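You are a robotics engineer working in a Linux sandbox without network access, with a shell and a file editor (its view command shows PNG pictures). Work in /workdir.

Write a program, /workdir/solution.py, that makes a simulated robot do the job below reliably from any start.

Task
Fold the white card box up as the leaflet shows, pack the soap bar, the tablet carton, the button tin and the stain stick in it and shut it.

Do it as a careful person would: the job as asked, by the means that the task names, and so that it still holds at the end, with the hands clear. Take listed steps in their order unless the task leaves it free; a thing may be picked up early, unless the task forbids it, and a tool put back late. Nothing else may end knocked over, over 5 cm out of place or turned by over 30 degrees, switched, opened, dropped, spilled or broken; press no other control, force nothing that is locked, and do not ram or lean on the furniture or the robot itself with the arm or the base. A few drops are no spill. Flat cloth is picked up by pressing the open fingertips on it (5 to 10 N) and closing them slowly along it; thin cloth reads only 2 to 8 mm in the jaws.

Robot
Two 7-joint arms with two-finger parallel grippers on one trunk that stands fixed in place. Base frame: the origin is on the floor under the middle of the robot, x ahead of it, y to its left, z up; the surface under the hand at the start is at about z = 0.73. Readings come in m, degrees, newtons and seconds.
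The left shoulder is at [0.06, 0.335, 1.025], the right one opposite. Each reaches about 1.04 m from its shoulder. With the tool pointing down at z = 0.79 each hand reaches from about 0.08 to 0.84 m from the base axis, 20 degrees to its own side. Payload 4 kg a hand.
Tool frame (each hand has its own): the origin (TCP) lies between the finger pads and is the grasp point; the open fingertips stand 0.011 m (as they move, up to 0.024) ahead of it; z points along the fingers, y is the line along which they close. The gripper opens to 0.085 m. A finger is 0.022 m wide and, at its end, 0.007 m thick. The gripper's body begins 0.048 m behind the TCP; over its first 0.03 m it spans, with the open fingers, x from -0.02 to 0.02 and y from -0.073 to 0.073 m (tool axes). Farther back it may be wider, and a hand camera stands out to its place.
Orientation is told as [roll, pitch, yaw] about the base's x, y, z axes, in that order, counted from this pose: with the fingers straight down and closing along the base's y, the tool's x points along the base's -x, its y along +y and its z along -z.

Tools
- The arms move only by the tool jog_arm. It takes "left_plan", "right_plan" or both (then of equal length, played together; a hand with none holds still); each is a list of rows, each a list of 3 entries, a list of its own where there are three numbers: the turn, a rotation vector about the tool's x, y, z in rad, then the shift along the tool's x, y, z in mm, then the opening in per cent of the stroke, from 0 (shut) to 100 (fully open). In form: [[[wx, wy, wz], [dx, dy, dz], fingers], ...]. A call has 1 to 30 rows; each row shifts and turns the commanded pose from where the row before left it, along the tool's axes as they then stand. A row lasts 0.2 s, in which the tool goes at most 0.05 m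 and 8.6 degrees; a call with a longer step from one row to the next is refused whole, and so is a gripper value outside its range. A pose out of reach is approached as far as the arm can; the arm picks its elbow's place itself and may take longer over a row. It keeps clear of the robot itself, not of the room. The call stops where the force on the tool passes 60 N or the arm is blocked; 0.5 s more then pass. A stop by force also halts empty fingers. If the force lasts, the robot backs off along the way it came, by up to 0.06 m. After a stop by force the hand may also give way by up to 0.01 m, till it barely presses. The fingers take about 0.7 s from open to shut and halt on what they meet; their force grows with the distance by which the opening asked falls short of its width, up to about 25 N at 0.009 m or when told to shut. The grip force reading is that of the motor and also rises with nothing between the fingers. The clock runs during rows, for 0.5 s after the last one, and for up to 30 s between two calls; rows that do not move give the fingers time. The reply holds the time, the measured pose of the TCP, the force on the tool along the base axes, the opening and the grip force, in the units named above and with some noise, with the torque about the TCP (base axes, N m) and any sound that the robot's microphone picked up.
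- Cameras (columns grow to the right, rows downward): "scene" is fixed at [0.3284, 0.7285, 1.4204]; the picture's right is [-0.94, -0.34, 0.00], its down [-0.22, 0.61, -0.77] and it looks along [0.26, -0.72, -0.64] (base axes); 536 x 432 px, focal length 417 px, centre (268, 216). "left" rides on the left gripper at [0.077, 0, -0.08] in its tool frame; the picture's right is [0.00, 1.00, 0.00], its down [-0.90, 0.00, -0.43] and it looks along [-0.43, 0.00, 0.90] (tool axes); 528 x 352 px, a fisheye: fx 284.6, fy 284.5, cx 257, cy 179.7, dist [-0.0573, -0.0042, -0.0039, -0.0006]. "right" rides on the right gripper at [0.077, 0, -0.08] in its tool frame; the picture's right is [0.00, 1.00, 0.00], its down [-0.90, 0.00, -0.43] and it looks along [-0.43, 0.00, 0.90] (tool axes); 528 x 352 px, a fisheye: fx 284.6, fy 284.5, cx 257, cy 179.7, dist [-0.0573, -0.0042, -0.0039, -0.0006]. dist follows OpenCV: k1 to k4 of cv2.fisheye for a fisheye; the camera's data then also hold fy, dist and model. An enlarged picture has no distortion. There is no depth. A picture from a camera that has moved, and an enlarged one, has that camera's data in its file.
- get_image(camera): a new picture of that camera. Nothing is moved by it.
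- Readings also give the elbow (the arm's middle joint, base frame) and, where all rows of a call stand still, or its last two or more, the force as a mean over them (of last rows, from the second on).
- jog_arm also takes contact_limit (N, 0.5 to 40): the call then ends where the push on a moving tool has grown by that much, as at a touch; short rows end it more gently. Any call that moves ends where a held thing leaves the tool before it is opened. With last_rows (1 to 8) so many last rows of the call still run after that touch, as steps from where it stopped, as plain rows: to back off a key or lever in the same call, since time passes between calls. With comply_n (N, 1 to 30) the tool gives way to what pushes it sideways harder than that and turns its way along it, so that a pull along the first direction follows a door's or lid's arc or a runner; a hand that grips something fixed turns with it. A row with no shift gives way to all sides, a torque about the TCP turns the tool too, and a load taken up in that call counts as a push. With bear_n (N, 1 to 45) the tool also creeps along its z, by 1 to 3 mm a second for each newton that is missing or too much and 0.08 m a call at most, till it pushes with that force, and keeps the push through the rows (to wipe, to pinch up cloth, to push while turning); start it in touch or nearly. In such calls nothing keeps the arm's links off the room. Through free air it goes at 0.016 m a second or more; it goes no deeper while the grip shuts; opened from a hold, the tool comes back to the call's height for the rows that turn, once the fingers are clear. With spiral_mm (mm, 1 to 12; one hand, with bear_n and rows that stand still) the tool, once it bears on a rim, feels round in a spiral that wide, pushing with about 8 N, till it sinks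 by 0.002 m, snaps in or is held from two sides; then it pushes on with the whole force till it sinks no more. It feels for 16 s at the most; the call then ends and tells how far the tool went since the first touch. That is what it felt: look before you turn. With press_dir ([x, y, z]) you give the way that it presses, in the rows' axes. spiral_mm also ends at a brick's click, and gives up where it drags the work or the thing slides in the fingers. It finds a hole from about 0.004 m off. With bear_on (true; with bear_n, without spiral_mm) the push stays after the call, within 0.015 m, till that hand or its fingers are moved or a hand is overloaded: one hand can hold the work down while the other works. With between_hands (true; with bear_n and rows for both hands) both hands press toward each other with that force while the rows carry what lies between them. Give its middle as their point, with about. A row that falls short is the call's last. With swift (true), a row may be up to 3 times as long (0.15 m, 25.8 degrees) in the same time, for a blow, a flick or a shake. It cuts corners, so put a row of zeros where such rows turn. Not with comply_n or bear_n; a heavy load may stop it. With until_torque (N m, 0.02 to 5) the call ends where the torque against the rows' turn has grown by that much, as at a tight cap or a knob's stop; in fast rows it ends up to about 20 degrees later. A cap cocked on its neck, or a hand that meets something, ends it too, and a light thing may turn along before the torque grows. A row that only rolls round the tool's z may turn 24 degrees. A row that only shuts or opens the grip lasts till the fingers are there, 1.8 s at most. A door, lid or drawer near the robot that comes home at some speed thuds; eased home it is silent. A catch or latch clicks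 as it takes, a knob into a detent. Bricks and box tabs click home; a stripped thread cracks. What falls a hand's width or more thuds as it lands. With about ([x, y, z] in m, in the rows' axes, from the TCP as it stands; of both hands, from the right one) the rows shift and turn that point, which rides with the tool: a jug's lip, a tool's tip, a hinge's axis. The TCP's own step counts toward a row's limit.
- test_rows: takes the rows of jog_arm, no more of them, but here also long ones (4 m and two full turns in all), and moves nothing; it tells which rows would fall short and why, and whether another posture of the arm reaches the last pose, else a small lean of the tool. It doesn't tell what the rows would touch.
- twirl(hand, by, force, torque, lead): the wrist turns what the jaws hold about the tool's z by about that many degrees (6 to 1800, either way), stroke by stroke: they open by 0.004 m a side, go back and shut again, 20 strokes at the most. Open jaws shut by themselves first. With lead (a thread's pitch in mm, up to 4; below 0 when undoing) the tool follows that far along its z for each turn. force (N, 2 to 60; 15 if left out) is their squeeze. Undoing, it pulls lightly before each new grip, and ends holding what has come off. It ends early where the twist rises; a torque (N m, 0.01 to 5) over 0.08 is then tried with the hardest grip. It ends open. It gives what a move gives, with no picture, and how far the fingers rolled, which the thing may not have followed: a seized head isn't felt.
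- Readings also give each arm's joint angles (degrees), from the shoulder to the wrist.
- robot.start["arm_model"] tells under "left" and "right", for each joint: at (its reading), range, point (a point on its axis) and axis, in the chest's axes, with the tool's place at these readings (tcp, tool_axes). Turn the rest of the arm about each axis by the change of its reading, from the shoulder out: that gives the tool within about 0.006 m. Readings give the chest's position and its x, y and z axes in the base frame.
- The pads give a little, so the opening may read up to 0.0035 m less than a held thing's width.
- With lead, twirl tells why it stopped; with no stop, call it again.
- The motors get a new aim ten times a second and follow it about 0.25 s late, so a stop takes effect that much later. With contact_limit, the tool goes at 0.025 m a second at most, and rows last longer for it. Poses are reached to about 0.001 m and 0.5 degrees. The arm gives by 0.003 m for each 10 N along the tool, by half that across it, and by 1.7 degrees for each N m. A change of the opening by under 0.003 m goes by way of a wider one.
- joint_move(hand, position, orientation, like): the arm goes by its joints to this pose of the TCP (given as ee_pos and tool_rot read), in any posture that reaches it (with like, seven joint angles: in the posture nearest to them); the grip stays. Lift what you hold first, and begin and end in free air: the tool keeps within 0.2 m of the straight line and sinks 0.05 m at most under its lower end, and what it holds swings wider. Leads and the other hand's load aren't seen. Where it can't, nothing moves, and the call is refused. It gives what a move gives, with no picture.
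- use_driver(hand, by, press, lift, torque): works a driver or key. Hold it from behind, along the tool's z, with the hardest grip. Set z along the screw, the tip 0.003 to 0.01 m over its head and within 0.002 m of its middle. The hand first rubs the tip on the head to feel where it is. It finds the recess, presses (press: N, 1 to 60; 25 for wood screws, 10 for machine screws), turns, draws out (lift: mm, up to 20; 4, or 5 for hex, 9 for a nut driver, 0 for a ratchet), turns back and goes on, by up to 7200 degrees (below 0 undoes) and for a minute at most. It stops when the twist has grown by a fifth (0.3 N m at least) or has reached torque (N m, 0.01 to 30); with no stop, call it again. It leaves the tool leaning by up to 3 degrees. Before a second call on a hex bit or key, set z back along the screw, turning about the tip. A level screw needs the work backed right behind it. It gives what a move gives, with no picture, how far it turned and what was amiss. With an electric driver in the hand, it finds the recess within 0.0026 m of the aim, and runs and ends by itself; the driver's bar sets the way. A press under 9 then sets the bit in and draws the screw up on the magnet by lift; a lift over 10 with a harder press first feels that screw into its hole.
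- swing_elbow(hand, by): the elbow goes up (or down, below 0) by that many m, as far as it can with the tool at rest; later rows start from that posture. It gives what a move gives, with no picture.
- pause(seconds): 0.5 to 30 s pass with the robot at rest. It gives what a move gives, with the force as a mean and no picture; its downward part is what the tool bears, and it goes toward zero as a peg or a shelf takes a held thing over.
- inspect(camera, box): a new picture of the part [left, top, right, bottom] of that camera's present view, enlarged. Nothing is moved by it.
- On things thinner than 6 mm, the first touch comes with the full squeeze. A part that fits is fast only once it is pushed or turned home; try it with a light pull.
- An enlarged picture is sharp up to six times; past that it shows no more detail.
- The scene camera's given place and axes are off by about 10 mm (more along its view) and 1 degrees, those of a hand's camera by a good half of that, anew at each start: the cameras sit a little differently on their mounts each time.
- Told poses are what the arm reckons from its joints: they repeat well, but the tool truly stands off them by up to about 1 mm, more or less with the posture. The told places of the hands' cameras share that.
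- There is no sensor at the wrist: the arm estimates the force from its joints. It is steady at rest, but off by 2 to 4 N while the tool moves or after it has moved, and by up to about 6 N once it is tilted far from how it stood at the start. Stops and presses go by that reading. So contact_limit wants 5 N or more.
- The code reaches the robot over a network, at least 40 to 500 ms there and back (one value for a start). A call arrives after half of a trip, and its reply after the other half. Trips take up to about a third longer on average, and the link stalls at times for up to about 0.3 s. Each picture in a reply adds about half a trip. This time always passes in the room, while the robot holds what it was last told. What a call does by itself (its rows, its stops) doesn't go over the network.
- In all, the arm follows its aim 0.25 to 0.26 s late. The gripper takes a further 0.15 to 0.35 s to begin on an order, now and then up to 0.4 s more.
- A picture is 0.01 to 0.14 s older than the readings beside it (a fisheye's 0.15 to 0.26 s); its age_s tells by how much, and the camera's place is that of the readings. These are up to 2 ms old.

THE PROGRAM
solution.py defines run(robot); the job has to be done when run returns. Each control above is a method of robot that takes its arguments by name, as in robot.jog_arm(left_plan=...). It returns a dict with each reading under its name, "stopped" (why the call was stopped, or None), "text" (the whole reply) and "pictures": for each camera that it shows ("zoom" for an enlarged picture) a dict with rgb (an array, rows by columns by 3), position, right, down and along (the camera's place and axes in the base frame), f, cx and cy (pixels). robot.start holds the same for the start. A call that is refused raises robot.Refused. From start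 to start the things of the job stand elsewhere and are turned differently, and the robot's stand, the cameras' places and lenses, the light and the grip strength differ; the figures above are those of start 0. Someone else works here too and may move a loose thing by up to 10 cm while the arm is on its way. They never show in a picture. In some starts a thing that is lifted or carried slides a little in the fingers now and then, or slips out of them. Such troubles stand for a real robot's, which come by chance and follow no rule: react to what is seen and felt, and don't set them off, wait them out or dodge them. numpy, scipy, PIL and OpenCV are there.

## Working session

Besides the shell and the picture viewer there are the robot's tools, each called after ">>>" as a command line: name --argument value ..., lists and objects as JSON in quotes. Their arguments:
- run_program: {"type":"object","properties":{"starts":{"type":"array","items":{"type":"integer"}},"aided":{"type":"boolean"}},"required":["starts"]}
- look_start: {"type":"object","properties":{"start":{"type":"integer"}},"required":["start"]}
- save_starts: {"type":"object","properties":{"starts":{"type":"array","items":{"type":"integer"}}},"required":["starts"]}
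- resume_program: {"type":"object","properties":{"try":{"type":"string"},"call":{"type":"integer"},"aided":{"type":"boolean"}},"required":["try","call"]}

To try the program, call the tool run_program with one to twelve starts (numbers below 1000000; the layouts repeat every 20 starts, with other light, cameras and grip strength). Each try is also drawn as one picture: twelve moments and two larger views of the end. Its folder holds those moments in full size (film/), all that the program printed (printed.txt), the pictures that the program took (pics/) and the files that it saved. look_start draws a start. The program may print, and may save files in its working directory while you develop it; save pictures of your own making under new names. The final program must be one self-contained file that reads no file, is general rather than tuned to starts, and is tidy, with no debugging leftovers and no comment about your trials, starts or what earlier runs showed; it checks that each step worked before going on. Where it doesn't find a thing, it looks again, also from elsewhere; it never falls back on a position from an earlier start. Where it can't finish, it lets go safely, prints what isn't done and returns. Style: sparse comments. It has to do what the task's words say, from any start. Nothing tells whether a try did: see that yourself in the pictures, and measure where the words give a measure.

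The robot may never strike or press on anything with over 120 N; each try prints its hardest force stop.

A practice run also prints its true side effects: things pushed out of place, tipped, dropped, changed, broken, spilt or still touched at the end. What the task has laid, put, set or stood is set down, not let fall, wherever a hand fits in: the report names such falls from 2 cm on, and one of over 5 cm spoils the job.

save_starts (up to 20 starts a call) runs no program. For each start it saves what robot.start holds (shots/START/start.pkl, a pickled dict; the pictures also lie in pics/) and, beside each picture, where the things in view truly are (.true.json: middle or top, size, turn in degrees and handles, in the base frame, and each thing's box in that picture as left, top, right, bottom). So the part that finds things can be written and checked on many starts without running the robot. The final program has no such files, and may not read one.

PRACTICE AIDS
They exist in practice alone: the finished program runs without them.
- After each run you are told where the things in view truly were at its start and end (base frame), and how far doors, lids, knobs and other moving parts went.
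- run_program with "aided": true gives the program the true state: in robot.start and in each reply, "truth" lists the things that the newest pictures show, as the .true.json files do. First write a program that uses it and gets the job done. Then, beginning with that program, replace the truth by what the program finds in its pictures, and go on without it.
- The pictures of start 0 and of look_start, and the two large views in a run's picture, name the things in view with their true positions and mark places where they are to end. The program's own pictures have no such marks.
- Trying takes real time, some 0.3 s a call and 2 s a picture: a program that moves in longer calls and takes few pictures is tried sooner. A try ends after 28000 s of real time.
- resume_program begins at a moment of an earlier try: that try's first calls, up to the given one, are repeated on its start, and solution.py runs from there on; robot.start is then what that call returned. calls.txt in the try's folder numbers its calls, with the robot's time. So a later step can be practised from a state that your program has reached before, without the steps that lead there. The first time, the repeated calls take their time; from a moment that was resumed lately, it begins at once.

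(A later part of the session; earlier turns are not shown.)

```bash
cd /workdir; sed -n 1,420p dev/main.py
```

```text
"""Fold the card box up, pack the four things in it and shut it.

Lengths are in mm and angles in degrees. The box frame has its origin on the board under the
middle of the base panel: X points away from the robot, Y to the front wall and Z up.
A hand's pose is [x, y, z, yaw, lean along x, lean along y, opening in %] in the base frame.
"""
from collections import namedtuple
from copy import copy

import cv2
import numpy as np
from scipy.ndimage import map_coordinates
from scipy.optimize import least_squares
from scipy.spatial.transform import Rotation

LEFT, RIGHT = 1, -1
FAR, NEAR = 1, -1
FRONT, BACK = 1, -1
HAND = {LEFT: 'left', RIGHT: 'right'}

STROKE = 0.85
WRIST = 309
CAMERA = (77, 0, -104)
TABLE = 730
BOARD = (165, 440, 12)
OVERHANG = 10
LID_SLOPE = 54

Item = namedtuple('Item', 'name size bevel hues vivid hint place')
ITEMS = [
    Item('soap bar', (68, 44, 20), 3.5, (60, 175), 9, 300, (36, 30)),
    Item('tablet carton', (70, 46, 20), 0.5, (197, 260), 6, 300, (-35, 28)),
    Item('button tin', (56, 40, 18), 1.5, (-22, 24), 7, -450, (-41, -42)),
    Item('stain stick', (72, 26, 20), 0.5, (37, 75), 3, -450, (14, -45)),
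]


class Hitch(Exception):
    """A step went wrong and may be tried again."""


class GiveUp(Exception):
    """A step can't be done."""


# ---------------------------------------------------------------- geometry

def sin(angle):
    return np.sin(np.radians(angle))


def cos(angle):
    return np.cos(np.radians(angle))


def vec(*values):
    return np.array(values, float)


def turn(*rotation):
    return Rotation.from_rotvec(np.radians(rotation)).as_matrix()


def wrap(angle, period=360):
    return (angle + period / 2) % period - period / 2


class Frame:
    def __init__(self, origin, yaw):
        self.origin, self.yaw, self.axes = vec(*origin), yaw, turn(0, 0, yaw)

    def out(self, points):
        return np.asarray(points, float) @ self.axes.T + self.origin

    def into(self, points):
        return (points - self.origin) @ self.axes

    def moved(self, x, y, yaw):
        return Frame(self.out((x, y, 0)), self.yaw + yaw)


# ---------------------------------------------------------------- the blank

Panel = namedtuple('Panel', 'parent hinge outward outline')


def side(s):
    return ('far' if s == FAR else 'near') + ' side'


def wing(s):
    return ('far' if s == FAR else 'near') + ' wing'


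def ear(s, e):
    return side(s) + (' front ear' if e == FRONT else ' back ear')


def oblong(x0, x1, y0, y1):
    return [(x0, y0), (x1, y0), (x1, y1), (x0, y1)]


def blank():
    rows = [
        ('base', None, (0, 0), (0, 0), oblong(-96.5, 96.5, -86.5, 86.5)),
        ('front wall', 'base', (0, 86.5), (0, 1), oblong(-98, 98, 86.5, 139.5)),
        ('wall top', 'front wall', (0, 139.5), (0, 1), oblong(-95, 95, 139.5, 146.5)),
        ('inner wall', 'wall top', (0, 146.5), (0, 1), [(-94.5, 146.5), (94.5, 146.5), (91.5, 198), (-91.5, 198)]),
        ('back wall', 'base', (0, -86.5), (0, -1), oblong(-96, 96, -139.5, -86.5)),
        ('lid', 'back wall', (0, -139.5), (0, -1), oblong(-92, 92, -302.5, -139.5)),
        ('flap', 'lid', (0, -302.5), (0, -1), [(-88.5, -302.5), (88.5, -302.5), (77, -348.5), (-77, -348.5)]),
    ]
    ear_shape = np.array([(100, 83.5), (148.3, 83.5), (148.3, 123), (138.3, 143.5), (100, 143.5)])
    wing_shape = np.array([(92, -144.5), (108, -151), (118.5, -161), (128, -176), (137.5, -198), (137.5, -280),
                           (92, -297.5)])
    for s in (NEAR, FAR):
        rows.append((side(s), 'base', (s * 96.5, 0), (s, 0), oblong(s * 96.5, s * 150, -83.5, 83.5)))
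        rows.append((wing(s), 'lid', (s * 92, 0), (s, 0), wing_shape * (s, 1)))
        rows += [(ear(s, e), side(s), (0, e * 83.5), (0, e), ear_shape * (s, e)) for e in (FRONT, BACK)]
    return {name: Panel(parent, vec(*hinge, 0), vec(*outward, 0), cv2.convexHull(np.float32(outline))[:, 0])
            for name, parent, hinge, outward, outline in rows}


def trace(outline, spacing=4):
    """Points along an outline, and its direction at each."""
    corners = np.c_[outline, np.zeros(len(outline))]
    points, tangents = [], []
    for a, b in zip(corners, np.roll(corners, -1, 0)):
        length = np.linalg.norm(b - a)
        for share in np.arange(3, length - 2, spacing) / length:
            points.append(a + (b - a) * share)
            tangents.append((b - a) / length)
    return np.array(points), np.array(tangents)


def border(name):
    """A panel's traced outline, and for each point the panel that is hinged on there."""
    points, tangents = trace(PANELS[name].outline)
    neighbours = np.full(len(points), None)
    for other, panel in PANELS.items():
        if panel.parent and name in (other, panel.parent):
            on_hinge = abs((points - panel.hinge) @ panel.outward) < 0.5
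            neighbours[on_hinge] = panel.parent if other == name else other
    return points, tangents, neighbours


PANELS = blank()
BORDERS = {name: border(name) for name in PANELS}
EARS = [(FAR, BACK), (FAR, FRONT), (NEAR, BACK), (NEAR, FRONT)]
LID_PARTS = ['back wall', 'lid', 'flap', wing(NEAR), wing(FAR)]
FRONT_PARTS = {'front wall': 90, 'wall top': 90, 'inner wall': 90}


def placed_panels(angles):
    places = {'base': (np.eye(3), vec(0, 0, 1.5))}
    for name, panel in list(PANELS.items())[1:]:
        axes, origin = places[panel.parent]
        fold = turn(*np.cross(panel.outward, (0, 0, 1)) * angles[name])
        places[name] = (axes @ fold, origin + axes @ (panel.hinge - fold @ panel.hinge))
    return places


def card_edges(angles, eye, names):
    """The edges of these panels that show against the wood or as a brown cut, with the card on their left."""
    places = placed_panels(angles)
    facing = {name: np.sign((eye - origin) @ axes[:, 2]) for name, (axes, origin) in places.items()}
    points, tangents, cuts = [], [], []
    for name in names:
        local, along, neighbours = BORDERS[name]
        shown = np.array([facing.get(other) != facing[name] for other in neighbours])
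        axes, origin = places[name]
        outward, free = np.cross(along[shown], (0, 0, 1)) @ axes.T, np.equal(neighbours[shown], None)
        points.append((local[shown] + (0, 0, 1.5 * facing[name])) @ axes.T + origin + 1.5 * outward * ~free[:, None])
        tangents.append(along[shown] @ axes.T * facing[name])
        sight = eye - points[-1]
        cuts.append(free & ((outward * sight).sum(1) > 0.5 * np.linalg.norm(sight, axis=1)))
    points, tangents, cuts = map(np.concatenate, (points, tangents, cuts))
    clear = np.ones(len(points), bool)
    for name, (axes, origin) in places.items():
        start, end = (points - origin) @ axes, (eye - origin) @ axes
        share = start[:, 2] / (start[:, 2] - end[2] + 1e-9)
        corners = PANELS[name].outline
        hit = (start + (end - start) * share[:, None])[:, None, :2] - corners
        run = np.roll(corners, -1, 0) - corners
        inside = (run[:, 0] * hit[..., 1] > run[:, 1] * hit[..., 0] + 1).all(1)
        clear &= ~(inside & (share < 1) & (~cuts | (share > 0.015)))
    return points[clear], tangents[clear]


def on_lid(x, along, off, back, lid=0, tilt=0):
    """A point `along` the lid from its hinge and `off` it on its inner side."""
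    def way(angle):
        return vec(0, -cos(angle), sin(angle))
    slope = tilt + back + lid
    return (vec(x, 88, 0) + 174.5 * way(tilt) + 1.5 * way(tilt + 90) + 53 * way(tilt + back)
            + along * way(slope) + off * way(slope + 90))


# ---------------------------------------------------------------- seeing

class View:
    """A hand camera's picture. `mount` is the camera's shift and turn from where it is told to sit."""

    def __init__(self, hand, picture, mount):
        self.hand, self.picture, self.mount = hand, picture, mount
        self.rgb = cv2.GaussianBlur(np.float32(picture['rgb']), (0, 0), 0.7)
        # Blue against red: high on the card, low on wood and cut edges, and the same in shadow.
        self.tint = np.log((self.rgb[..., 2] + 15) / (self.rgb[..., 0] + 15))
        self.focal = vec(picture['f'], picture['fy'])
        self.centre = vec(picture['cx'], picture['cy'])

    def place(self):
        axes = np.array([self.picture[key] for key in ('right', 'down', 'along')], float)
        return vec(*self.picture['position']) * 1000 + self.mount[:3] @ axes, turn(*self.mount[3:]) @ axes

    def bend(self, angle):
        return angle * (1 + angle ** 2 * np.polyval(self.picture['dist'][::-1], angle ** 2))

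    def project(self, points):
        eye, axes = self.place()
        local = (points - eye) @ axes.T
        radius = np.hypot(local[..., :1], local[..., 1:2]) + 1e-9
        return self.centre + self.focal * local[..., :2] * self.bend(np.arctan2(radius, local[..., 2:])) / radius

    def rays(self, pixels):
        flat = (pixels - self.centre) / self.focal
        radius = np.linalg.norm(flat, axis=1, keepdims=True) + 1e-9
        angles = np.linspace(0, 1.3, 300)
        angle = np.interp(radius, self.bend(angles), angles)
        return np.c_[flat / radius * np.sin(angle), np.cos(angle)] @ self.place()[1]

    def shows(self, pixels):
        """Which pixels lie in the lens's circle and beside the shut fingers."""
        x, y = np.moveaxis(pixels - self.centre, -1, 0)
        height = self.rgb.shape[0]
        framed = (np.hypot(x, y) < 250) & (abs(pixels[..., 1] - height / 2) < height / 2 - 5)
        return framed & ~((y > 42) & (abs(x) < 32 + 0.9 * (y - 42)))

    def edges(self, frame, points, tangents):
        """Pixels and outward normals of edge points."""
        pixels = self.project(frame.out(points))
        run = self.project(frame.out(points + tangents)) - pixels
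        return pixels, run[:, ::-1] * (-1, 1) / (np.linalg.norm(run, axis=1, keepdims=True) + 1e-9)

    def drops(self, pixels, normals, reach):
        """How steeply the tint falls outward, every half pixel within `reach` of each edge point."""
        steps = np.arange(-reach - 1, reach + 1.1, 0.5)
        at = pixels[:, None] + normals[:, None] * steps[:, None]
        values = map_coordinates(self.tint, [at[..., 1], at[..., 0]], order=1, mode='nearest')
        return values[:, :-4] - values[:, 4:]

    def support(self, frame, edges):
        """Near 1 where the picture shows these edges, near 0 where it doesn't."""
        pixels, normals = self.edges(frame, *edges)
        seen = self.shows(pixels)
        drops = np.maximum(self.drops(pixels[seen], normals[seen], 3), 1e-3)
        near = (drops[:, 4:9] * (0.93, 0.99, 1, 0.99, 0.93)).max(1)
        return (np.tanh(near / 0.05) * (near / drops.max(1)) ** 3).sum() / max(len(near), 12)

    def search(self, frame, edges, span, swing, step):
        """The frame within `span` and `swing` of this one whose edges lie best on the picture."""
        points, tangents = (part[::len(edges[0]) // 130 + 1] for part in edges)
        soft = cv2.GaussianBlur(self.tint, (0, 0), step / 3)
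        line = np.arange(-span, span + 1, step)
        shifts = np.stack(np.meshgrid(line, line, [0]), -1).reshape(-1, 3)
        best = (-np.inf, frame)
        for yaw in np.arange(-swing, swing + 0.1, step / 3):
            turned = frame.moved(0, 0, yaw)
            across = self.edges(turned, points, tangents)[1] * step * 0.6
            pixels = self.project(turned.out(points) + shifts[:, None])
            inner, outer = (cv2.remap(soft, np.float32(pixels + sign * across), None, cv2.INTER_LINEAR,
                                      borderMode=cv2.BORDER_REPLICATE) for sign in (-1, 1))
            score = (np.tanh((inner - outer) / 0.2) * self.shows(pixels)).sum(1)
            if score.max() > best[0]:
                best = (score.max(), Frame(turned.origin + shifts[score.argmax()], turned.yaw))
        return best[1]

    def matches(self, frame, edges, reach):
        """Edge points with the nearest edge pixel in the picture and a weighted normal for each."""
        pixels, normals = self.edges(frame, *edges)
        drops = self.drops(pixels, normals, reach)
        offsets = np.linspace(-reach, reach, drops.shape[1])
        peak = (drops * (1 - 0.4 * (offsets / reach) ** 2)).argmax(1)
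        weights = np.maximum(drops, 1e-4) ** 4 * (abs(offsets - offsets[peak, None]) < 1.6)
        found = pixels + normals * (weights @ offsets / weights.sum(1))[:, None]
        strength = drops[np.arange(len(peak)), peak]
        good = self.shows(pixels) & (strength > 0.05) & (abs(offsets[peak]) < reach)
        return edges[0][good], found[good], (normals * np.tanh(strength / 0.15)[:, None])[good]


def align(frame, sights, mounts=(), reaches=(5, 3, 2)):
    """Fit the frame, and the given camera mounts in place, to pairs of a view and its edges."""
    def apply(x):
        for mount, values in zip(mounts, x[3:].reshape(-1, 6)):
            mount[:] = values
        return frame.moved(*x[:3])

    def misfit(x):
        moved = apply(x)
        gaps = [((view.project(moved.out(points)) - found) * normals).sum(1)
                for view, (points, found, normals) in pairs]
        return np.concatenate(gaps + [x / leeway])

    leeway = vec(30, 30, 10, *(2, 2, 2, 0.25, 0.25, 0.25) * len(mounts))
    x = np.concatenate([np.zeros(3), *mounts])
    for reach in reaches:
        pairs = [(view, view.matches(apply(x), edges, reach)) for view, edges in sights]
        x = least_squares(misfit, x, loss='soft_l1', f_scale=0.4, x_scale=leeway, max_nfev=15).x
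    return apply(x)


Found = namedtuple('Found', 'centre yaw floor score')


def block(item):
    """The corners of the item's bevelled block, which lies on the origin."""
    signs = vec(*[(x, y, z) for x, y in oblong(-1, 1, -1, 1) for z in (-1, 1)])
    halves = vec(*item.size) / 2 - item.bevel * (1 - np.eye(3))
    return (signs * halves[:, None]).reshape(-1, 3) + (0, 0, item.size[2] / 2)


def fit_block(view, frame, item, span):
    """Fit the outline of an item that lies about at the frame. Gives its frame and its support."""
    def outline():
        eye = frame.into(view.place()[0])
        rays = block(item) - eye
        return trace(cv2.convexHull(np.float32(eye - rays * eye[2] / rays[:, 2:])[:, :2].copy())[:, 0], 3)

    for span, reaches in ((span, (4,)), (3, (4, 3, 2))):
        frame = align(view.search(frame, outline(), span, 15, 3), [(view, outline())], reaches=reaches)
    return frame, view.support(frame, outline())


def item_tints(view, item, white):
    """How much each pixel has the item's colour, and how much it has that colour or is washed out by glare."""
    rgb = np.float32(view.rgb / white + 0.08)
    hue, saturation, value = cv2.split(cv2.cvtColor(rgb, cv2.COLOR_RGB2HSV))
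    depth = np.ptp(item.hues) / 2 - abs(wrap(hue - np.mean(item.hues))) + 30 * np.maximum(0, saturation - 0.45)
    colour = np.clip(saturation * np.minimum(value / 0.35, 1) * np.minimum(depth / item.vivid, 2.4) - 0.15, 0, 1)
    glare = np.clip((rgb.min(2) - 0.92) / 0.2, 0, 1)
    return [cv2.morphologyEx(np.float32(tint), cv2.MORPH_CLOSE, np.ones((7, 7)))
            for tint in (colour, np.maximum(colour, glare))]


def find_item(view, item, white, box, floor_at, expected=None):
    """Where the item lies in the box frame, if the view shows it."""
    colour, glared = item_tints(view, item, white)
    eye = box.into(view.place()[0])
    seeds = [(expected.centre, expected.yaw, 9)] if expected else []
    mask = np.uint8(cv2.GaussianBlur(colour, (0, 0), 2) > 0.4)
    blobs = sorted(cv2.findContours(mask, cv2.RETR_EXTERNAL, cv2.CHAIN_APPROX_NONE)[0], key=len, reverse=True)
    for blob in blobs[:6]:
        rays = view.rays(blob[:, 0]) @ box.axes
        centre, sides, yaw = cv2.minAreaRect(np.float32(eye + rays * (15 - eye[2]) / rays[:, 2:])[:, :2].copy())
        if min(sides) > 12 and 22 < max(sides) < 130:
            seeds += [(vec(*centre), yaw + quarter, 21) for quarter in (0, 90)]
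    best, tinted = Found(None, 0, 0, 0), copy(view)
    for centre, yaw, span in seeds:
        floor = floor_at(centre)
        if floor is not None and best.score < 0.85:
            tinted.tint = 0.5 * (colour if floor > 0 else glared)
            frame, score = fit_block(tinted, Frame(box.out((*centre, floor)), box.yaw + yaw), item, span)
            if not expected:
                score *= view.shows(view.project(frame.out(block(item)))).mean()
            if score > best.score:
                best = Found(box.into(frame.origin)[:2], frame.yaw - box.yaw, floor, score)
    return best if best.score > 0.48 else None


# ---------------------------------------------------------------- moving

def tool_axes(pose):
    return turn(pose[5], -pose[4], 0) @ turn(0, 0, pose[3]) @ np.diag([-1., 1, -1])


def tip_length(opening):
    return 24 - 57.15 + np.sqrt(57.15 ** 2 - (opening * STROKE / 2 - 5) ** 2)


def fingertip(pose):
    return pose[:3] + tool_axes(pose)[:, 2] * tip_length(pose[6])


def arm_span(hand, pose):
    return pose[:3] - WRIST * tool_axes(pose)[:, 2] - (60, 335 * hand, 1025)


def in_reach(hand, pose, margin=12):
    return 250 + margin < np.linalg.norm(arm_span(hand, pose)) < 730 - margin * 0.7


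def leant_into_reach(hand, pose, margin=0, free=(1, 1)):
    """The pose, leant about the fingertips as far as the arm needs."""
    pose, tip = pose.copy(), fingertip(pose)
    for _ in range(60):
        if in_reach(hand, pose, margin):
            break
        span = arm_span(hand, pose)
        way = span[:2] * free
        pose[4:6] += way / np.linalg.norm(way) * np.sign(np.linalg.norm(span) - 500)
        pose[:3] += tip - fingertip(pose)
    return pose


def interpolate(start, way, step, swing):
    rows = []
    for end in way:
        gap = end - start
        count = max(np.linalg.norm(gap[:3]) / step, (abs(gap[3]) * 1.02 + np.linalg.norm(gap[4:6])) / swing)
        count = max(1, int(count + 0.999))
        rows += [start + gap * (i + 1) / count for i in range(count)]
        start = end
    return rows


class Arms:
    """Moves the hands through poses and keeps track of where they were told to be."""

    def __init__(self, robot):
        self.robot, self.reading = robot, robot.start
```

```bash
cd /workdir; sed -n 420,800p dev/main.py
```

```text
        self.robot, self.reading = robot, robot.start
        self.clicks = self.moves = 0
        self.aim = {}
        for hand in HAND:
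            roll = self.reading[HAND[hand] + '_joint angles'][6]
            self.aim[hand] = vec(0, 0, 0, hand * (150 - roll), 0, 0, min(100, self.width(hand) / STROKE))
            self.aim[hand] = self.measured(hand)

    def call(self, control, **arguments):
        reply = getattr(self.robot, control)(**arguments)
        self.clicks += sum(line.count('click') for line in reply['text'].splitlines() if line.startswith('heard'))
        if 'left_ee_pos' in reply:
            self.reading = reply
        return reply

    def width(self, hand):
        return self.reading[HAND[hand] + '_width'] * 1000

    def measured(self, hand):
        tilt = Rotation.from_euler('xyz', self.reading[HAND[hand] + '_tool_rot'], degrees=True).as_matrix()
        down = -tilt[:, 2]
        lean = down[:2] / (np.hypot(*down[:2]) + 1e-12) * np.degrees(np.arccos(min(1, -down[2])))
        level = turn(-lean[1], lean[0], 0) @ tilt
        yaw = self.aim[hand][3]
        yaw += wrap(np.degrees(np.arctan2(level[1, 0], level[0, 0])) - yaw)
        return vec(*np.multiply(self.reading[HAND[hand] + '_ee_pos'], 1000), yaw, *lean, self.aim[hand][6])

    def play(self, ways, step=45, swing=8.4, **options):
        """Take each hand through its poses. Tells whether a touch ended the move early."""
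        rows = {}
        for hand, way in ways.items():
            poses = [leant_into_reach(hand, pose) for pose in interpolate(self.aim[hand], way, step, swing)]
            rows[hand] = interpolate(self.aim[hand], poses, 49, 8.5)
        count = max(map(len, rows.values()))
        self.moves += 1
        for first in range(0, count, 30):
            plans, aims = {}, dict(self.aim)
            for hand, poses in rows.items():
                plan = plans[HAND[hand] + '_plan'] = []
                for pose in (poses + poses[-1:] * count)[first:min(count, first + 30)]:
                    axes = tool_axes(aims[hand])
                    plan.append([Rotation.from_matrix(axes.T @ tool_axes(pose)).as_rotvec().tolist(),
                                 ((pose - aims[hand])[:3] @ axes).tolist(), float(np.clip(pose[6], 0, 100))])
                    aims[hand] = pose
            reply = self.call('jog_arm', **plans, **options)
            self.aim = aims
            if reply['stopped'] or 'out of reach' in reply['text']:
                self.aim = {hand: self.measured(hand) for hand in HAND}
                if reply['stopped'] and 'contact_limit' in options:
                    return True
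                raise Hitch(reply['stopped'] or 'a pose is out of reach')
        return False

    def go(self, hand, *way, **options):
        return self.play({hand: way}, **options)

    def recentre(self, hand):
        """Take up the drift between the aim and the readings of a hand at rest in free air."""
        self.aim[hand] = vec(*(0.3 * self.aim[hand] + 0.7 * self.measured(hand))[:3], *self.aim[hand][3:])

    def grip(self, hand, opening):
        self.go(hand, vec(*self.aim[hand][:6], opening))

    def pause(self, seconds):
        self.call('pause', seconds=seconds)


# ---------------------------------------------------------------- the job

class Job:
    def __init__(self, robot):
        self.arms = Arms(robot)
        self.box = Frame((500, 90, TABLE + BOARD[2]), 0)
        self.board = None
        self.angles = dict.fromkeys(PANELS, 0)
        self.mounts = {hand: np.zeros(6) for hand in HAND}
        self.white = {}
        self.view = self.viewed_at = None
        self.creased = set()
        self.laid = set()
        self.found = self.carrying = None
        self.retries = 0

    # ---- poses in the box frame

    def pose(self, point, yaw, lean=(0, 0), opening=0, offset=(0, 0, 0)):
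        """The pose that puts the fingertips, or a spot at `offset` from them, at the point."""
        pose = vec(0, 0, 0, yaw + self.box.yaw, *self.box.axes[:2, :2] @ lean, opening)
        pose[:3] = self.box.out(point) - tool_axes(pose) @ (vec(*offset) + (0, 0, tip_length(opening)))
        return pose

    def lean_for(self, hand, point, lean, free=(1, 1)):
        return leant_into_reach(hand, self.pose(point, 0, lean), 12, free)[4:6] @ self.box.axes[:2, :2]

    def shifted(self, hand, shift, opening=None):
        aim = self.arms.aim[hand]
        return vec(*aim[:3] + self.box.axes @ shift, *aim[3:6], aim[6] if opening is None else opening)

    def tip(self, hand):
        return self.box.into(fingertip(self.arms.measured(hand)))

    def route(self, hand, goal, height=100):
        """A way to the goal that passes over the walls and the open lid."""
        ends = [self.arms.aim[hand], goal]
        tips = self.box.into(np.array([fingertip(pose) for pose in ends]))
        if self.angles['back wall'] > 15 and tips[:, 1].min() < -100 and tips[:, 1].max() > -290:
            height = 240
        lifts = [vec(0, 0, max(0, height - tip[2]), 0, 0, 0, 0) for tip in tips]
        return [pose + lift for pose, lift in zip(ends, lifts) if lift.any()] + [goal]

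    def travel(self, hand, goal, height=100, **options):
        self.arms.go(hand, *self.route(hand, goal, height), **options)

    def park(self, hand):
        goal = self.pose((-30, 300 if hand == LEFT else -410, 170), hand * 200)
        if np.linalg.norm((goal - self.arms.aim[hand])[:3]) > 70:
            self.travel(hand, goal)

    def make_room(self, yaw, x=0):
        self.travel(LEFT, self.pose((x, 140, 140), yaw, (0, -12)))

    def let_go(self, hand, height=65):
        self.arms.grip(hand, 45)
        self.arms.go(hand, self.shifted(hand, (0, 0, height)))

    def pinch(self, hand, above, pose, thickness, what):
        """Come down over a wall with open fingers and shut them on it."""
        self.travel(hand, above, 80)
        self.arms.go(hand, vec(*pose[:2], pose[2] + 2, *pose[3:6], above[6]), pose)
        self.arms.grip(hand, 0)
        if abs(self.arms.width(hand) - thickness) > 2:
            raise Hitch(f'the fingers did not get the {what}')

    # ---- looking

    def photograph(self, hand, spot, height, yaw, clear=True):
        """A view from above the spot, with the other hand out of the way."""
        pose = self.pose((*spot, height), yaw, -12 * vec(cos(yaw), sin(yaw)), 0, CAMERA)
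        if clear:
            self.park(-hand)
        self.arms.go(hand, *self.route(hand, pose), pose)
        if clear:
            self.arms.recentre(-hand)
        return self.snapshot(hand)

    def snapshot(self, hand):
        picture = self.arms.call('get_image', camera=HAND[hand])['pictures'][HAND[hand]]
        self.arms.recentre(hand)
        return View(hand, picture, self.mounts[hand])

    def edges(self, view, names, **changes):
        return card_edges({**self.angles, **changes}, self.box.into(view.place()[0]), names)

    def locate(self, view, names, span, swing, step):
        edges = self.edges(view, names)
        box = view.search(self.box, edges, span, swing, step)
        box = align(box, [(view, edges)], mounts=[] if self.board else [view.mount])
        return box if view.support(box, edges) > 0.5 else None

    def landmarks(self):
        """The panels whose angles are sure enough to place the box by."""
        if self.angles['back wall']:
            return [side(NEAR), side(FAR), 'wall top', ear(NEAR, BACK), ear(FAR, BACK)]
        return LID_PARTS + ([] if self.angles['front wall'] else ['inner wall'])

    def look(self, clear=True):
        """Find the box anew, unless nothing has moved since the last look."""
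        def photograph(x, rise, yaw):
            height = 380 if self.angles['back wall'] else 330
            return self.photograph(LEFT, (x, -25 if clear else 0), height + rise, yaw, clear)

        if self.viewed_at == self.arms.moves:
            return self.view
        for x, rise, yaw in ((0, 0, 180), (-40, 60, 120), (0, 60, 240)):
            view = photograph(x, rise, yaw)
            box = self.locate(view, self.landmarks(), 21, 6, 3) or self.locate(view, self.landmarks(), 132, 30, 6)
            if box:
                self.box = box
                self.view = photograph(0, 0, 180) if rise else view
                self.viewed_at = self.arms.moves
                return self.view
        raise GiveUp('the box is not to be seen')

    def measure(self, name, low, high, also=()):
        """The angle of a panel in the last view, or 0 if it is not in this range."""
        angles = np.arange(low, high + 1, 1.0)
        scores = [self.view.support(self.box, self.edges(self.view, [name, *also], **{name: angle}))
                  for angle in angles]
        if max(scores) < 0.52:
            return 0
        self.angles[name] = angles[np.argmax(np.convolve(np.pad(scores, 1, 'edge'), (1, 2, 1), 'valid'))]
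        return self.angles[name]

    def survey(self):
        """Find the blank and the board, feel their height and learn how the cameras sit."""
        for spot in ((0, -60), (-100, -60), (80, -60), (0, 140), (0, -220)):
            box = self.locate(self.photograph(LEFT, spot, 410, 0), PANELS, 160, 30, 8)
            if box:
                break
        else:
            raise GiveUp('the blank is not to be seen')
        self.box = box
        views = [self.photograph(LEFT, (0, -70), 380, 0), self.photograph(LEFT, (0, 0), 290, 90)]
        self.arms.go(LEFT, self.pose((0, 0, 35), 180))
        if not self.arms.go(LEFT, self.pose((0, 0, -25), 180), step=5, contact_limit=10):
            raise GiveUp('the blank is not to be felt')
        self.box.origin[2] += self.tip(LEFT)[2] - 3
        views += [self.photograph(RIGHT, (0, -170), height, yaw) for height, yaw in ((330, -90), (220, -270))]
        views += [self.photograph(LEFT, (0, y), height, 180) for y, height in ((-120, 230), (-25, 330))]
        self.box = self.locate(views[-1], PANELS, 132, 30, 6) or self.box
        self.calibrate(views)
        self.view, self.viewed_at = views[-1], self.arms.moves

    def calibrate(self, views):
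        sights = [(view, self.edges(view, PANELS)) for view in views]
        self.box = align(self.box, sights, mounts=list(self.mounts.values()), reaches=(12, 8, 5, 3, 2))
        if min(view.support(self.box, edges) for view, edges in sights) < 0.5:
            raise Hitch('the views of the blank disagree')
        for view in views:
            pixels = view.project(self.box.out([(x, y, 3) for x in range(-70, 71, 10) for y in range(-290, 61, 10)]))
            columns, rows = np.int32(pixels[view.shows(pixels)]).T
            self.white[view.hand] = np.percentile(view.rgb[rows, columns], 60, axis=0)
        rim = trace(oblong(-BOARD[0], BOARD[0], -BOARD[1], BOARD[1])[::-1], 8)
        self.board = views[0].search(self.box.moved(0, -70, 0), rim, 120, 12, 6)
        self.board = align(self.board, [(view, rim) for view in views])

    def on_board(self, point):
        return self.board.into(self.box.out(point))

    # ---- trying

    def attempt(self, what, done, act, tries=3):
        for self.retries in range(tries):
            if done():
                return
            try:
                act()
            except Hitch as trouble:
                print(f'{what}: {trouble}')
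                self.withdraw()
        if not done():
            raise GiveUp(f'{what} did not work')

    def withdraw(self):
        """Set down what is carried, let go and lift the hands."""
        for hand in HAND:
            try:
                if self.carrying == hand and self.arms.width(hand) > 12:
                    self.arms.go(hand, self.shifted(hand, (0, 0, -self.tip(hand)[2])), step=5, contact_limit=7)
                if self.arms.width(hand) > 1.5:
                    self.arms.grip(hand, min(100, (self.arms.width(hand) + 16) / STROKE))
                self.arms.go(hand, self.shifted(hand, (0, 0, np.clip(200 - self.tip(hand)[2], 0, 110))), step=15)
            except Hitch as trouble:
                print(f'letting go: {trouble}')
        self.carrying = None

    # ---- side walls

    def holder(self, hand, x, z):
        return self.pose((x, hand * 48, z), hand * 180, (0, -hand * 15))

    def take_wall(self, hand, s):
        """Pinch a side wall. Gives the grip as arguments for `pose`."""
        lean = self.lean_for(hand, (s * 96.5, hand * 40, 60), (0, -hand * 12), (0, 1))
        grip = ((s * 96.5, hand * 40, 23), hand * 270, lean)
        self.pinch(hand, self.pose((s * 96.5, hand * 40, 90), *grip[1:], 45), self.pose(*grip), 3, side(s))
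        return grip

    def slide_box(self, hand, grip, shift):
        """Slide the pinched box across the board and square it to the board."""
        self.box = Frame(self.box.origin + self.board.axes[:, 0] * shift, self.board.yaw)
        self.arms.go(hand, self.pose(*grip), step=12, swing=3)

    def expose(self, s):
        """Shift the blank till a finger can get under the edge of this side."""
        for _ in range(6):
            self.look()
            shift = s * (BOARD[0] + OVERHANG) - self.on_board((s * 150, s * 35, 0))[0]
            if -4 < s * shift < 3:
                return
            if s == FAR:
                self.make_room(180, 40)
                self.slide_box(RIGHT, self.take_wall(RIGHT, NEAR), shift - 35 * sin(self.box.yaw - self.board.yaw))
                self.let_go(RIGHT)
            else:
                pull = np.clip(1.45 * shift, -60, 60)
                self.arms.go(LEFT, self.holder(LEFT, 0, 40), self.holder(LEFT, 0, 8), self.holder(LEFT, 0, -3))
                self.arms.go(LEFT, self.holder(LEFT, pull, -3), self.holder(LEFT, pull, 10), step=8)
        raise Hitch('the blank does not slide')

    def fold_side(self, s):
        """One hand holds the base down, the other lifts the side by its edge and creases it well over."""
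        self.expose(s)
        arms, hand, other = self.arms, s, -s
        lean = self.lean_for(hand, (s * 170, s * 35, 50), (12 if s == NEAR else -6, -10 * s))

        def at(angle, radius, out=0, up=0):
            point = (s * (96.5 + radius * cos(angle) + 1.5 * sin(angle) + out), s * 35,
                     1.5 + radius * sin(angle) - 1.5 * cos(angle) + up)
            return self.pose(point, -180 if s == NEAR else 0, lean, 0, (11, 0, 0))

        self.make_room(*(180, 0) if s == NEAR else (90, 100))
        arms.play({hand: self.route(hand, at(0, 54, 8, 75), 80), other: self.route(other, self.holder(other, 0, 10))})
        arms.go(other, self.holder(other, 0, -16), step=12)
        arms.go(hand, at(0, 54, 8, 10), at(0, 54, 7, -6), step=30)
        push = (7 if s == NEAR else 5) + 2 * self.retries
        arms.go(hand, at(0, 54, -push, -6), step=6)
        arms.go(hand, at(10, 54, -push - 1, -6), at(20, 54, -push, -6), at(35, 54, -5, -6), step=6)
        arms.go(hand, *[at(angle, 38) for angle in (60, 75, 90, 110, 130, 145, 157, 168)], step=14)
        arms.pause(6)
        arms.go(hand, at(140, 40), at(110, 42), at(80, 44, 4), at(80, 50, 4, 45), step=25)

    def side_stands(self, s):
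        self.look()
        return self.measure(side(s), 50, 125) > 74

    # ---- ears

    def open_ears(self):
        return [(s, e) for s, e in EARS if self.angles[ear(s, e)] < 68]

    def ears_in(self):
        self.look()
        for s in (NEAR, FAR):
            self.measure(side(s), 70, 110)
        for s, e in EARS:
            self.angles[ear(s, e)] = self.measure(ear(s, e), 45, 130)
        return not self.open_ears()

    def fold_ears(self):
        self.make_room(270)
        for index, (s, e) in enumerate(self.open_ears()):
            grip = self.take_wall(-e, s)
            if index == 0:
                offset = self.on_board((0, 0, 0))[0]
                self.slide_box(-e, grip, np.clip(480 - self.box.origin[0], -38 - offset, 20 - offset))
            self.fold_ear(s, e)
            self.let_go(-e)
            self.arms.go(-e, self.shifted(-e, (0, -e * 60, 0), 0))

    def fold_ear(self, s, e):
        """The hand at that end of the box sweeps the ear in while the other holds its wall."""
        lean = self.lean_for(e, (s * 150, e * 110, 60), (0, -e * 8))
        most, dwell = (156, 5) if e == BACK else (150, 4)

        def at(angle, z=24, gap=0):
            along, normal = vec(-s * sin(angle), e * cos(angle)), vec(-s * cos(angle), -e * sin(angle))
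            point = vec(s * 98, e * 83.5) + 40 * along - normal * (1.5 + gap + abs(normal) @ (9, 11))
            return self.pose((*point, z), e * 270, lean)

        self.travel(e, at(-38, 85, 12), 85)
        self.arms.go(e, at(-38, 24, 12), step=30)
        self.arms.go(e, *[at(angle) for angle in (-25, 0, 25, 50, 75, *np.linspace(95, most, 4))], step=16)
        self.arms.pause(dwell)
        self.arms.go(e, at(110), at(72, 24, 8), at(72, 85, 8), step=30)

    # ---- double front wall

    def front_finger(self, y, z, lean, x):
        return self.pose((x, y, z), 180, (0, -lean), 0, (0, 7.5, 0))

    def fold_front(self):
        self.look()
        self.raise_front()
        self.tuck_inner_wall()
        self.seat_tabs()

    def raise_front(self):
        """Tip the box to get a finger under the front panels, then lift them and lay them over the ears."""
        arms, at = self.arms, self.front_finger

        def under(angle, lean):
            return at(86.5 + 112 * cos(angle) - 22 * sin(lean), 1.5 + 112 * sin(angle) - 22 * cos(lean), lean, -45)

        arms.go(LEFT, at(235, 130, 28, -45))
        self.take_wall(RIGHT, NEAR)
        low = arms.aim[RIGHT]
        tipped = self.shifted(RIGHT, (0, -4, 17)) + (0, 0, 0, 0, 0, 9, 0)
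        arms.go(RIGHT, tipped)
        arms.go(LEFT, at(222, 24, 28, -45), at(184, 16, 28, -45), step=30)
        self.angles['front wall'] = 90
```

```bash
cd /workdir; sed -n 800,1160p dev/main.py
```

```text
        self.angles['front wall'] = 90
        arms.play({LEFT: [under(24, 28), under(30, 26), under(36, 24)],
                   RIGHT: [(tipped + low) / 2, low, low - (0, 0, 3, 0, 0, 0, 0)]})
        arms.go(LEFT, under(50, 20), at(134, 66, 20, -45), at(110, 70, 14, -45), at(92, 74, 10, -45), step=14)
        arms.go(LEFT, at(78, 86, 10, -45), at(60, 87, 12, -35), at(46, 78, 15, -15), step=12)
        arms.go(LEFT, at(40, 67, 18, 10), at(39, 57, 24, 35), at(40, 49, 30, 50), step=12)

    def tuck_inner_wall(self):
        """The right hand pushes the inner wall down and in while the left backs the front wall."""
        arms, x = self.arms, -32
        lean = self.lean_for(RIGHT, (x, 70, 20), (0, 22))

        def inside(y, z):
            return self.pose((x, y, z), -270, lean, 0, (-9, 0, 0))

        def outside(y):
            return self.front_finger(y, 46, 45, x)

        arms.grip(RIGHT, 45)
        arms.go(RIGHT, self.shifted(RIGHT, (0, -30, 65)), inside(-20, 95))
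        arms.go(RIGHT, inside(52, 72), inside(54, 40), step=14)
        arms.go(LEFT, self.front_finger(52, 70, 36, 50), self.front_finger(105, 80, 42, 20), outside(104))
        arms.go(LEFT, outside(88), step=8)
        arms.go(RIGHT, inside(56, 30), inside(62, 21), step=6)
        for y, z, backing in ((70, 19, 87), (80, 25, 83), (87, 28, 80), (92, 30, 77), (96, 31, 74), (101, 32, 70)):
            arms.play({RIGHT: [inside(y, z)], LEFT: [outside(backing)]}, step=3)
            if self.tip(LEFT)[1] - self.tip(RIGHT)[1] < 25:
                break
        arms.play({RIGHT: [inside(60, 22)], LEFT: [outside(92)]}, step=6)
        arms.play({RIGHT: [inside(30, 30), inside(0, 100), self.pose((-60, -130, 140), -225, (0, 20))],
                   LEFT: [outside(110), self.front_finger(120, 100, 20, 0)]}, step=25)
        self.angles.update(FRONT_PARTS)

    def seat_tabs(self):
        self.look()
        for x, z in ((0, 47), (-50, 44), (50, 44)):
            above = self.pose((x, 81, 72), 180)
            self.travel(LEFT, above, 72)
            self.arms.go(LEFT, self.pose((x, 81, z), 180), self.pose((x, 81, z), 180), above, step=4)
            if self.tabs_home():
                self.angles.update({side(NEAR): 90, side(FAR): 90, ear(NEAR, FRONT): 90, ear(FAR, FRONT): 90})
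                return
        raise Hitch('the tabs did not click home')

    def tabs_home(self):
        return self.arms.clicks >= 2

    # ---- back wall, wings and flap

    def front_grip(self, z, opening=0, tilt=0):
        point = (0, 88 - 5 * cos(tilt) + z * sin(tilt), z * cos(tilt) + 5 * sin(tilt))
        return self.pose(point, 180, (0, -tilt), opening)

    def take_front(self):
        self.pinch(LEFT, self.front_grip(85, 50), self.front_grip(20), 9.7, 'front wall')

    def lid_grip(self, along, opening, back, lid=0, tilt=0, flap=0):
        """Fingers on both faces of the lid or, beyond its end, of the flap."""
        point = on_lid(0, 163 + (along - 163) * cos(flap), (along - 163) * sin(flap), back, lid, tilt)
        lean = (0, 90 - tilt - back - lid - flap)
        return self.pose(point, -180, lean, opening, (0, 0, 24 - tip_length(opening)))

    def behind_lid(self, along, back, lid, lean, off=-1.5):
        return self.pose(on_lid(0, along, off, back, lid), -180, (0, lean), 0, (0, -5, 0))

    def lid_folded(self):
        self.look()
        if not self.angles['back wall']:
            return False
        return self.measure('back wall', 5, 75, ['lid', *(self.creased - {'flap'})]) > 15 and 'flap' in self.creased

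    def fold_lid(self):
        self.take_front()
        self.take_lid()
        flat_wings = [s for s in (FAR, NEAR) if wing(s) not in self.creased]
        if flat_wings:
            self.let_go(LEFT, 100)
            for s in flat_wings:
                self.fold_wing(s)
            self.take_front()
        self.fold_flap()

    def take_lid(self):
        """Grip the lid by its end and bring it up with the back wall."""
        arms, back = self.arms, self.angles['back wall']
        back, lid, tilt = (back, 0, 0) if back > 15 else (back - 6, -4, 35)
        ready = self.lid_grip(235, 100, back, lid, tilt)
        arms.go(RIGHT, self.pose((0, -380, 260), -180, (0, 40)), ready + (0, 0, 50, 0, 0, 0, 0), ready)
        arms.go(LEFT, *[self.front_grip(20, 0, tilt * share) for share in (0.1, 0.6, 1)], step=15, swing=6)
        arms.go(RIGHT, self.lid_grip(146, 100, back, lid, tilt))
        arms.grip(RIGHT, 0)
        if abs(arms.width(RIGHT) - 3) > 1.5:
            arms.grip(RIGHT, 100)
            arms.go(RIGHT, ready)
            arms.go(LEFT, *[self.front_grip(20, 0, tilt * share) for share in (0.6, 0.1, 0)], step=15, swing=4)
            raise Hitch('the fingers did not get the lid')
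        self.angles['back wall'] = LID_SLOPE - 3
        if tilt:
            shares = np.linspace(0, 1, 13)[1:]
            tilts = tilt * np.maximum(0, 1 - 1.6 * shares)
            arms.play({LEFT: [self.front_grip(20, 0, t) for t in tilts],
                       RIGHT: [self.lid_grip(146, 0, back + (90 - back) * share, lid * (1 - share), t)
                               for share, t in zip(shares, tilts)]})
            arms.pause(3)
            back = 90
        arms.go(RIGHT, *[self.lid_grip(146, 0, slope) for slope in np.linspace(back, LID_SLOPE, 5)[1:]])

    def fold_wing(self, s):
        """The left hand creases the wing over while the right holds the lid."""
        lean = self.lean_for(LEFT, on_lid(s * 150, 105, 0, LID_SLOPE), (0, -32))

        def at(angle, radius, out=0, off=0):
            point = on_lid(s * (92 + radius * cos(angle) + 1.5 * sin(angle) + out), 100,
                           radius * sin(angle) - 1.5 * cos(angle) + off, LID_SLOPE)
            return self.pose(point, 180, lean, 0, (-11 * s, 0, 0))

        for push, most, dwell, enough in ((5, 174, 6, 90), (7, 179, 9, 88), (9, 183, 12, 85)):
            self.arms.go(LEFT, at(0, 45, 14, 110), at(0, 45, 14, -12))
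            self.arms.go(LEFT, at(0, 45, -push, -12), step=12)
            self.arms.go(LEFT, at(20, 45, -push - 2, -12), at(40, 45, -7, -12),
                         *[at(angle, 32) for angle in (65, 90, 110, 130, 145, 160, most)], step=12)
            self.arms.pause(dwell)
            self.arms.go(LEFT, at(130, 34), at(105, 36), at(78, 38, 4), at(78, 40, 4, 70), step=25)
            if self.arms.width(RIGHT) < 1.5:
                raise Hitch('the lid slipped out')
            self.angles['lid'] = 3
            self.look(clear=False)
            if self.measure(wing(s), 45, 125) >= enough:
                self.creased.add(wing(s))
                return
        raise Hitch(f'the {wing(s)} springs back too far')

    def fold_flap(self):
        """Roll the hand with the flap in it, then push the lid up again."""
        arms, most = self.arms, 118
        arms.grip(RIGHT, 25)
        arms.go(RIGHT, self.lid_grip(172, 25, LID_SLOPE))
        arms.grip(RIGHT, 0)
        if abs(arms.width(RIGHT) - 3) > 1.5:
            raise Hitch('the fingers did not get the flap')
        arms.go(RIGHT, *[self.lid_grip(172, 0, max(14, LID_SLOPE - 52 * share), flap=most * share)
                         for share in np.linspace(0, 1, 17)[1:]])
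        arms.pause(1)
        if arms.width(RIGHT) < 1.5:
            raise Hitch('the flap slipped out')
        self.creased.add('flap')
        arms.go(RIGHT, *[self.lid_grip(172, 0, 14 + 17 * share, flap=most + (66 - most) * share)
                         for share in np.linspace(0, 1, 7)[1:]])
        arms.grip(RIGHT, 30)
        arms.go(RIGHT, self.lid_grip(245, 30, 31, flap=66))
        self.push_lid_up()
        arms.pause(3)
        arms.go(RIGHT, self.behind_lid(140, 65, 0, 52), self.behind_lid(140, 35, 0, 60),
                self.pose((0, -330, 120), -180, (0, 55)), step=30)
        self.let_go(LEFT, 100)
        self.angles.update(lid=0, flap=63)

    def push_lid_up(self):
        self.arms.go(RIGHT, self.pose((0, -380, 190), -180, (0, 40)), self.pose((0, -350, 100), -180, (0, 60)),
                     self.behind_lid(140, 20, 0, 60))
        slopes = ((35, 60), (50, 58), (62, 54), (75, 48), (88, 42))
        self.arms.go(RIGHT, *[self.behind_lid(140, back, 0, lean) for back, lean in slopes], step=20)

    # ---- packing

    def floor_at(self, spot):
        """What a thing at this spot lies on, or None if it is far from the board."""
        if (abs(spot) < (95, 86)).all():
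            return 3
        beyond = (abs(self.on_board((*spot, 0))[:2]) - BOARD[:2]).max()
        return 0 if beyond < 0 else -BOARD[2] / 2 if beyond < 18 else -BOARD[2] if beyond < 150 else None

    def spot(self, view, item, expected=None):
        return find_item(view, item, self.white[view.hand], self.box, self.floor_at, expected)

    def seek(self, item):
        """Look from more and more places till one shows the item."""
        found = self.spot(self.look(), item)
        hint = 0 if item in self.laid else item.hint
        for y in sorted((420, 280, 150, 50, -290, -430, -560), key=lambda y: abs(y - hint)):
            if found:
                break
            hand = LEFT if y > 0 else RIGHT
            height = 400 if y == -290 else 330 + 20 * self.retries
            found = self.spot(self.photograph(hand, (0, y), height, hand * 270), item)
        return found

    def packed(self, item):
        """Whether the item lies in the box, clear of where the wings and the flap go."""
        self.found = self.seek(item)
        if not self.found:
            return False
        x, y, _ = Frame((*self.found.centre, 0), self.found.yaw).out(block(item)).T
        return abs(x).max() < 89 and -92 < y.min() and y.max() < 76

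    def plan_grip(self, hand, item, found):
        """Yaws for taking and for laying the item, and the least pitch with which the arm does both."""
        def reaches(spot, yaw, pitch):
            return all(in_reach(hand, self.item_grip(spot, z, yaw, pitch, 50), 6) for z in (5, 70))

        nearest = hand * 235 + wrap(found.yaw - hand * 235, 180)
        for pitch in sorted(range(-35, 36, 5), key=abs):
            for take in (nearest, nearest - hand * 180):
                for lay in sorted((hand * 90, hand * 270), key=lambda yaw: abs(yaw - take)):
                    inward = pitch * sin(lay) * item.place[1] >= 0 or abs(pitch) <= 15
                    if inward and reaches(found.centre, take, pitch) and reaches(item.place, lay, pitch):
                        return take, lay, pitch
        raise Hitch('it is out of reach')

    def item_grip(self, spot, z, yaw, pitch, opening):
        return self.pose((*spot, z), yaw, pitch * vec(cos(yaw), sin(yaw)), opening)

    def hover(self, hand, item, opening):
        """Stand over the item till it is seen to lie between the fingers."""
        arms, found = self.arms, self.found
        for _ in range(4):
            take, lay, pitch = self.plan_grip(hand, item, found)
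            pose = self.item_grip(found.centre, 65 + 20 * (self.retries % 3), take, pitch, opening)
            arms.go(hand, *self.route(hand, pose, 65 if abs(arms.aim[hand] - pose)[:2].max() < 30 else 100), pose)
            before, found = found, found if found.floor > 0 else self.spot(self.snapshot(hand), item, found)
            if not found:
                raise Hitch('it is no longer where it was seen')
            if np.linalg.norm(found.centre - before.centre) < 10 and abs(wrap(found.yaw - before.yaw, 180)) < 10:
                break
        self.found = found
        return take + wrap(found.yaw - take, 180), lay, pitch

    def pick(self, hand, item):
        arms, (_, width, height) = self.arms, item.size
        opening = (width + (10 if self.found.floor > 0 else 15)) / STROKE
        take, lay, pitch = self.hover(hand, item, opening)
        centre, floor = self.found.centre, self.found.floor
        growth = tip_length(width / STROKE) - tip_length(opening)
        clearance = 5 + 11 * abs(sin(pitch))
        arms.go(hand, self.item_grip(centre, floor + height + 12, take, pitch, opening))
        lowest = floor if floor >= 0 else -BOARD[2]
        if arms.go(hand, self.item_grip(centre, lowest + clearance + growth, take, pitch, opening),
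                   step=5, contact_limit=10):
            arms.go(hand, self.shifted(hand, (0, 0, growth + 1)))
            if self.tip(hand)[2] > floor + height - 3:
                raise Hitch('a finger came down on something')
        arms.grip(hand, 0)
        if not any(-5 < arms.width(hand) - across < 7 for across in (width, height)):
            raise Hitch('the fingers did not get it')
        return lay, pitch, clearance

    def put_in(self, item):
        if not self.found:
            raise Hitch('it is not to be seen')
        arms, hand = self.arms, LEFT if self.found.centre[1] > -100 else RIGHT
        self.park(-hand)
        yaw, pitch, clearance = self.pick(hand, item)
        self.carrying, width, place = hand, arms.width(hand), vec(*item.place)
        arms.go(hand, self.shifted(hand, (0, 0, 20)), step=10)
        for _ in range(4):
            self.travel(hand, self.item_grip(place, clearance + 72, yaw, pitch, 0), clearance + 72, step=35)
            self.laid.add(item)
            if arms.width(hand) < min(width, item.size[1]) - 6:
                raise Hitch('it slipped out')
            arms.go(hand, self.item_grip(place, clearance - 1, yaw, pitch, 0), step=5, contact_limit=8)
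            short = self.tip(hand)[2] - clearance
            if short < 10:
                break
            # Stopped high up it is on a wall, lower down on its neighbour.
            place += np.sign(place) * ((-5, -6) if short > 28 else (0, 5))
        arms.grip(hand, (arms.width(hand) + 9) / STROKE)
        self.carrying = None
        arms.go(hand, self.shifted(hand, (0, 0, 90)), step=25)

    # ---- shutting

    def lid_down(self):
        """Seen from behind, a raised lid hides the top of the front wall."""
        if self.angles['back wall'] < 80:
            self.look()
            return False
        self.view = self.photograph(LEFT, (0, -170), 330, 180)
        self.angles['lid'] = self.measure('lid', 20, 90, ['flap', 'wall top'])
        return self.angles['lid'] > 83

    def shut(self):
        if self.angles['lid'] < 76:
            self.lower_lid()
            self.tuck_flap()
        self.press_lid()

    def over_front(self, y, z, lean=68, offset=0):
        return self.pose((0, y, z), 180, (0, -lean), 0, (0, offset, 0))

    def lower_lid(self):
        """The left hand holds the box down while the right brings the lid over and the wings in."""
        arms = self.arms
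        arms.go(LEFT, self.over_front(80, 130, 58, -7.5), self.over_front(80, 70, 58, -7.5))
        arms.go(LEFT, self.over_front(80, 50, 58, -7.5), step=8)
        self.push_lid_up()
        way = ((140, 12, 36), (135, 24, 30), (125, 34, 26), (100, 45, 22), (70, 54, 20), (50, 60, 18))
        blocked = arms.go(RIGHT, *[self.behind_lid(along, 90, lid, lean, 0) for along, lid, lean in way],
                          step=10, contact_limit=12)
        if blocked:
            arms.go(RIGHT, self.behind_lid(135, 90, 5, 36), self.behind_lid(140, 40, 0, 58), step=20)
            raise Hitch('a wing caught on a wall')
        arms.go(LEFT, self.over_front(80, 62, 58, -7.5), self.over_front(130, 66), step=20)

    def tuck_flap(self):
        """Push the flap behind the inner wall as the lid comes down."""
        arms = self.arms

        def on_flap(lid, flap, radius):
            return self.over_front(-85 + 163 * sin(lid) + radius * sin(lid + flap),
                                   54.5 + 163 * cos(lid) + radius * cos(lid + flap))

        def on_top(lid, off=0):
            return self.behind_lid(50, 90, lid, 12 + (90 - lid) / 6, off)

        for more in (0, 5, 10):
            arms.play({LEFT: [self.over_front(130, 66), self.over_front(130, 120)],
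                       RIGHT: [on_top(65 - more / 2)]}, step=15)
            arms.go(LEFT, *[on_flap(66, flap, 36) for flap in (35, 52, 70, 85, 97, 108 + more)], step=8)
            arms.play({LEFT: [on_flap(70, 107 + more, 36), on_flap(73, 106 + more, 34), on_flap(77, 105 + more, 27)],
                       RIGHT: [on_top(70), on_top(73), on_top(77, 1)]}, step=4)
            arms.play({LEFT: [self.over_front(76 - more / 2, 65), self.over_front(100, 68)],
                       RIGHT: [on_top(80, 1), on_top(82, 2)]}, step=6)
            if self.tip(RIGHT)[2] < 65.5:
                self.angles.update({'back wall': 89, 'lid': 82, 'flap': 90, wing(NEAR): 90, wing(FAR): 90})
                return
        raise Hitch('the flap did not go in')

    def press_lid(self):
        arms = self.arms
        above = self.pose((0, 55, 105), 180, (0, -20))
        arms.go(LEFT, self.pose((0, 105, 125), 180, (0, -30)), above)
        arms.go(LEFT, self.pose((0, 55, 56), 180, (0, -20)), step=5)
        arms.pause(8)
        arms.play({hand: [self.shifted(hand, (0, 0, 70))] for hand in HAND}, step=12)

    # ---- the whole

    def steps(self):
        yield 'finding the blank', lambda: self.board is not None, self.survey
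        for s in (NEAR, FAR):
            yield f'folding the {side(s)} up', lambda s=s: self.side_stands(s), lambda s=s: self.fold_side(s)
        yield 'folding the ears in', self.ears_in, self.fold_ears
        yield 'locking the front wall', self.tabs_home, self.fold_front
        yield 'folding the lid, its wings and its flap', self.lid_folded, self.fold_lid
        for item in ITEMS:
            yield f'packing the {item.name}', lambda i=item: self.packed(i), lambda i=item: self.put_in(i), 6
        yield 'shutting the box', self.lid_down, self.shut


def run(robot):
    job = Job(robot)
    steps = list(job.steps())
    try:
        while steps:
            job.attempt(*steps[0])
            steps.pop(0)
        print('The box is folded, packed and shut.')
    except (GiveUp, Hitch, robot.Refused) as trouble:
        job.withdraw()
        print(f'Stopped: {trouble}. Not done: ' + '; '.join(step[0] for step in steps) + '.')
```

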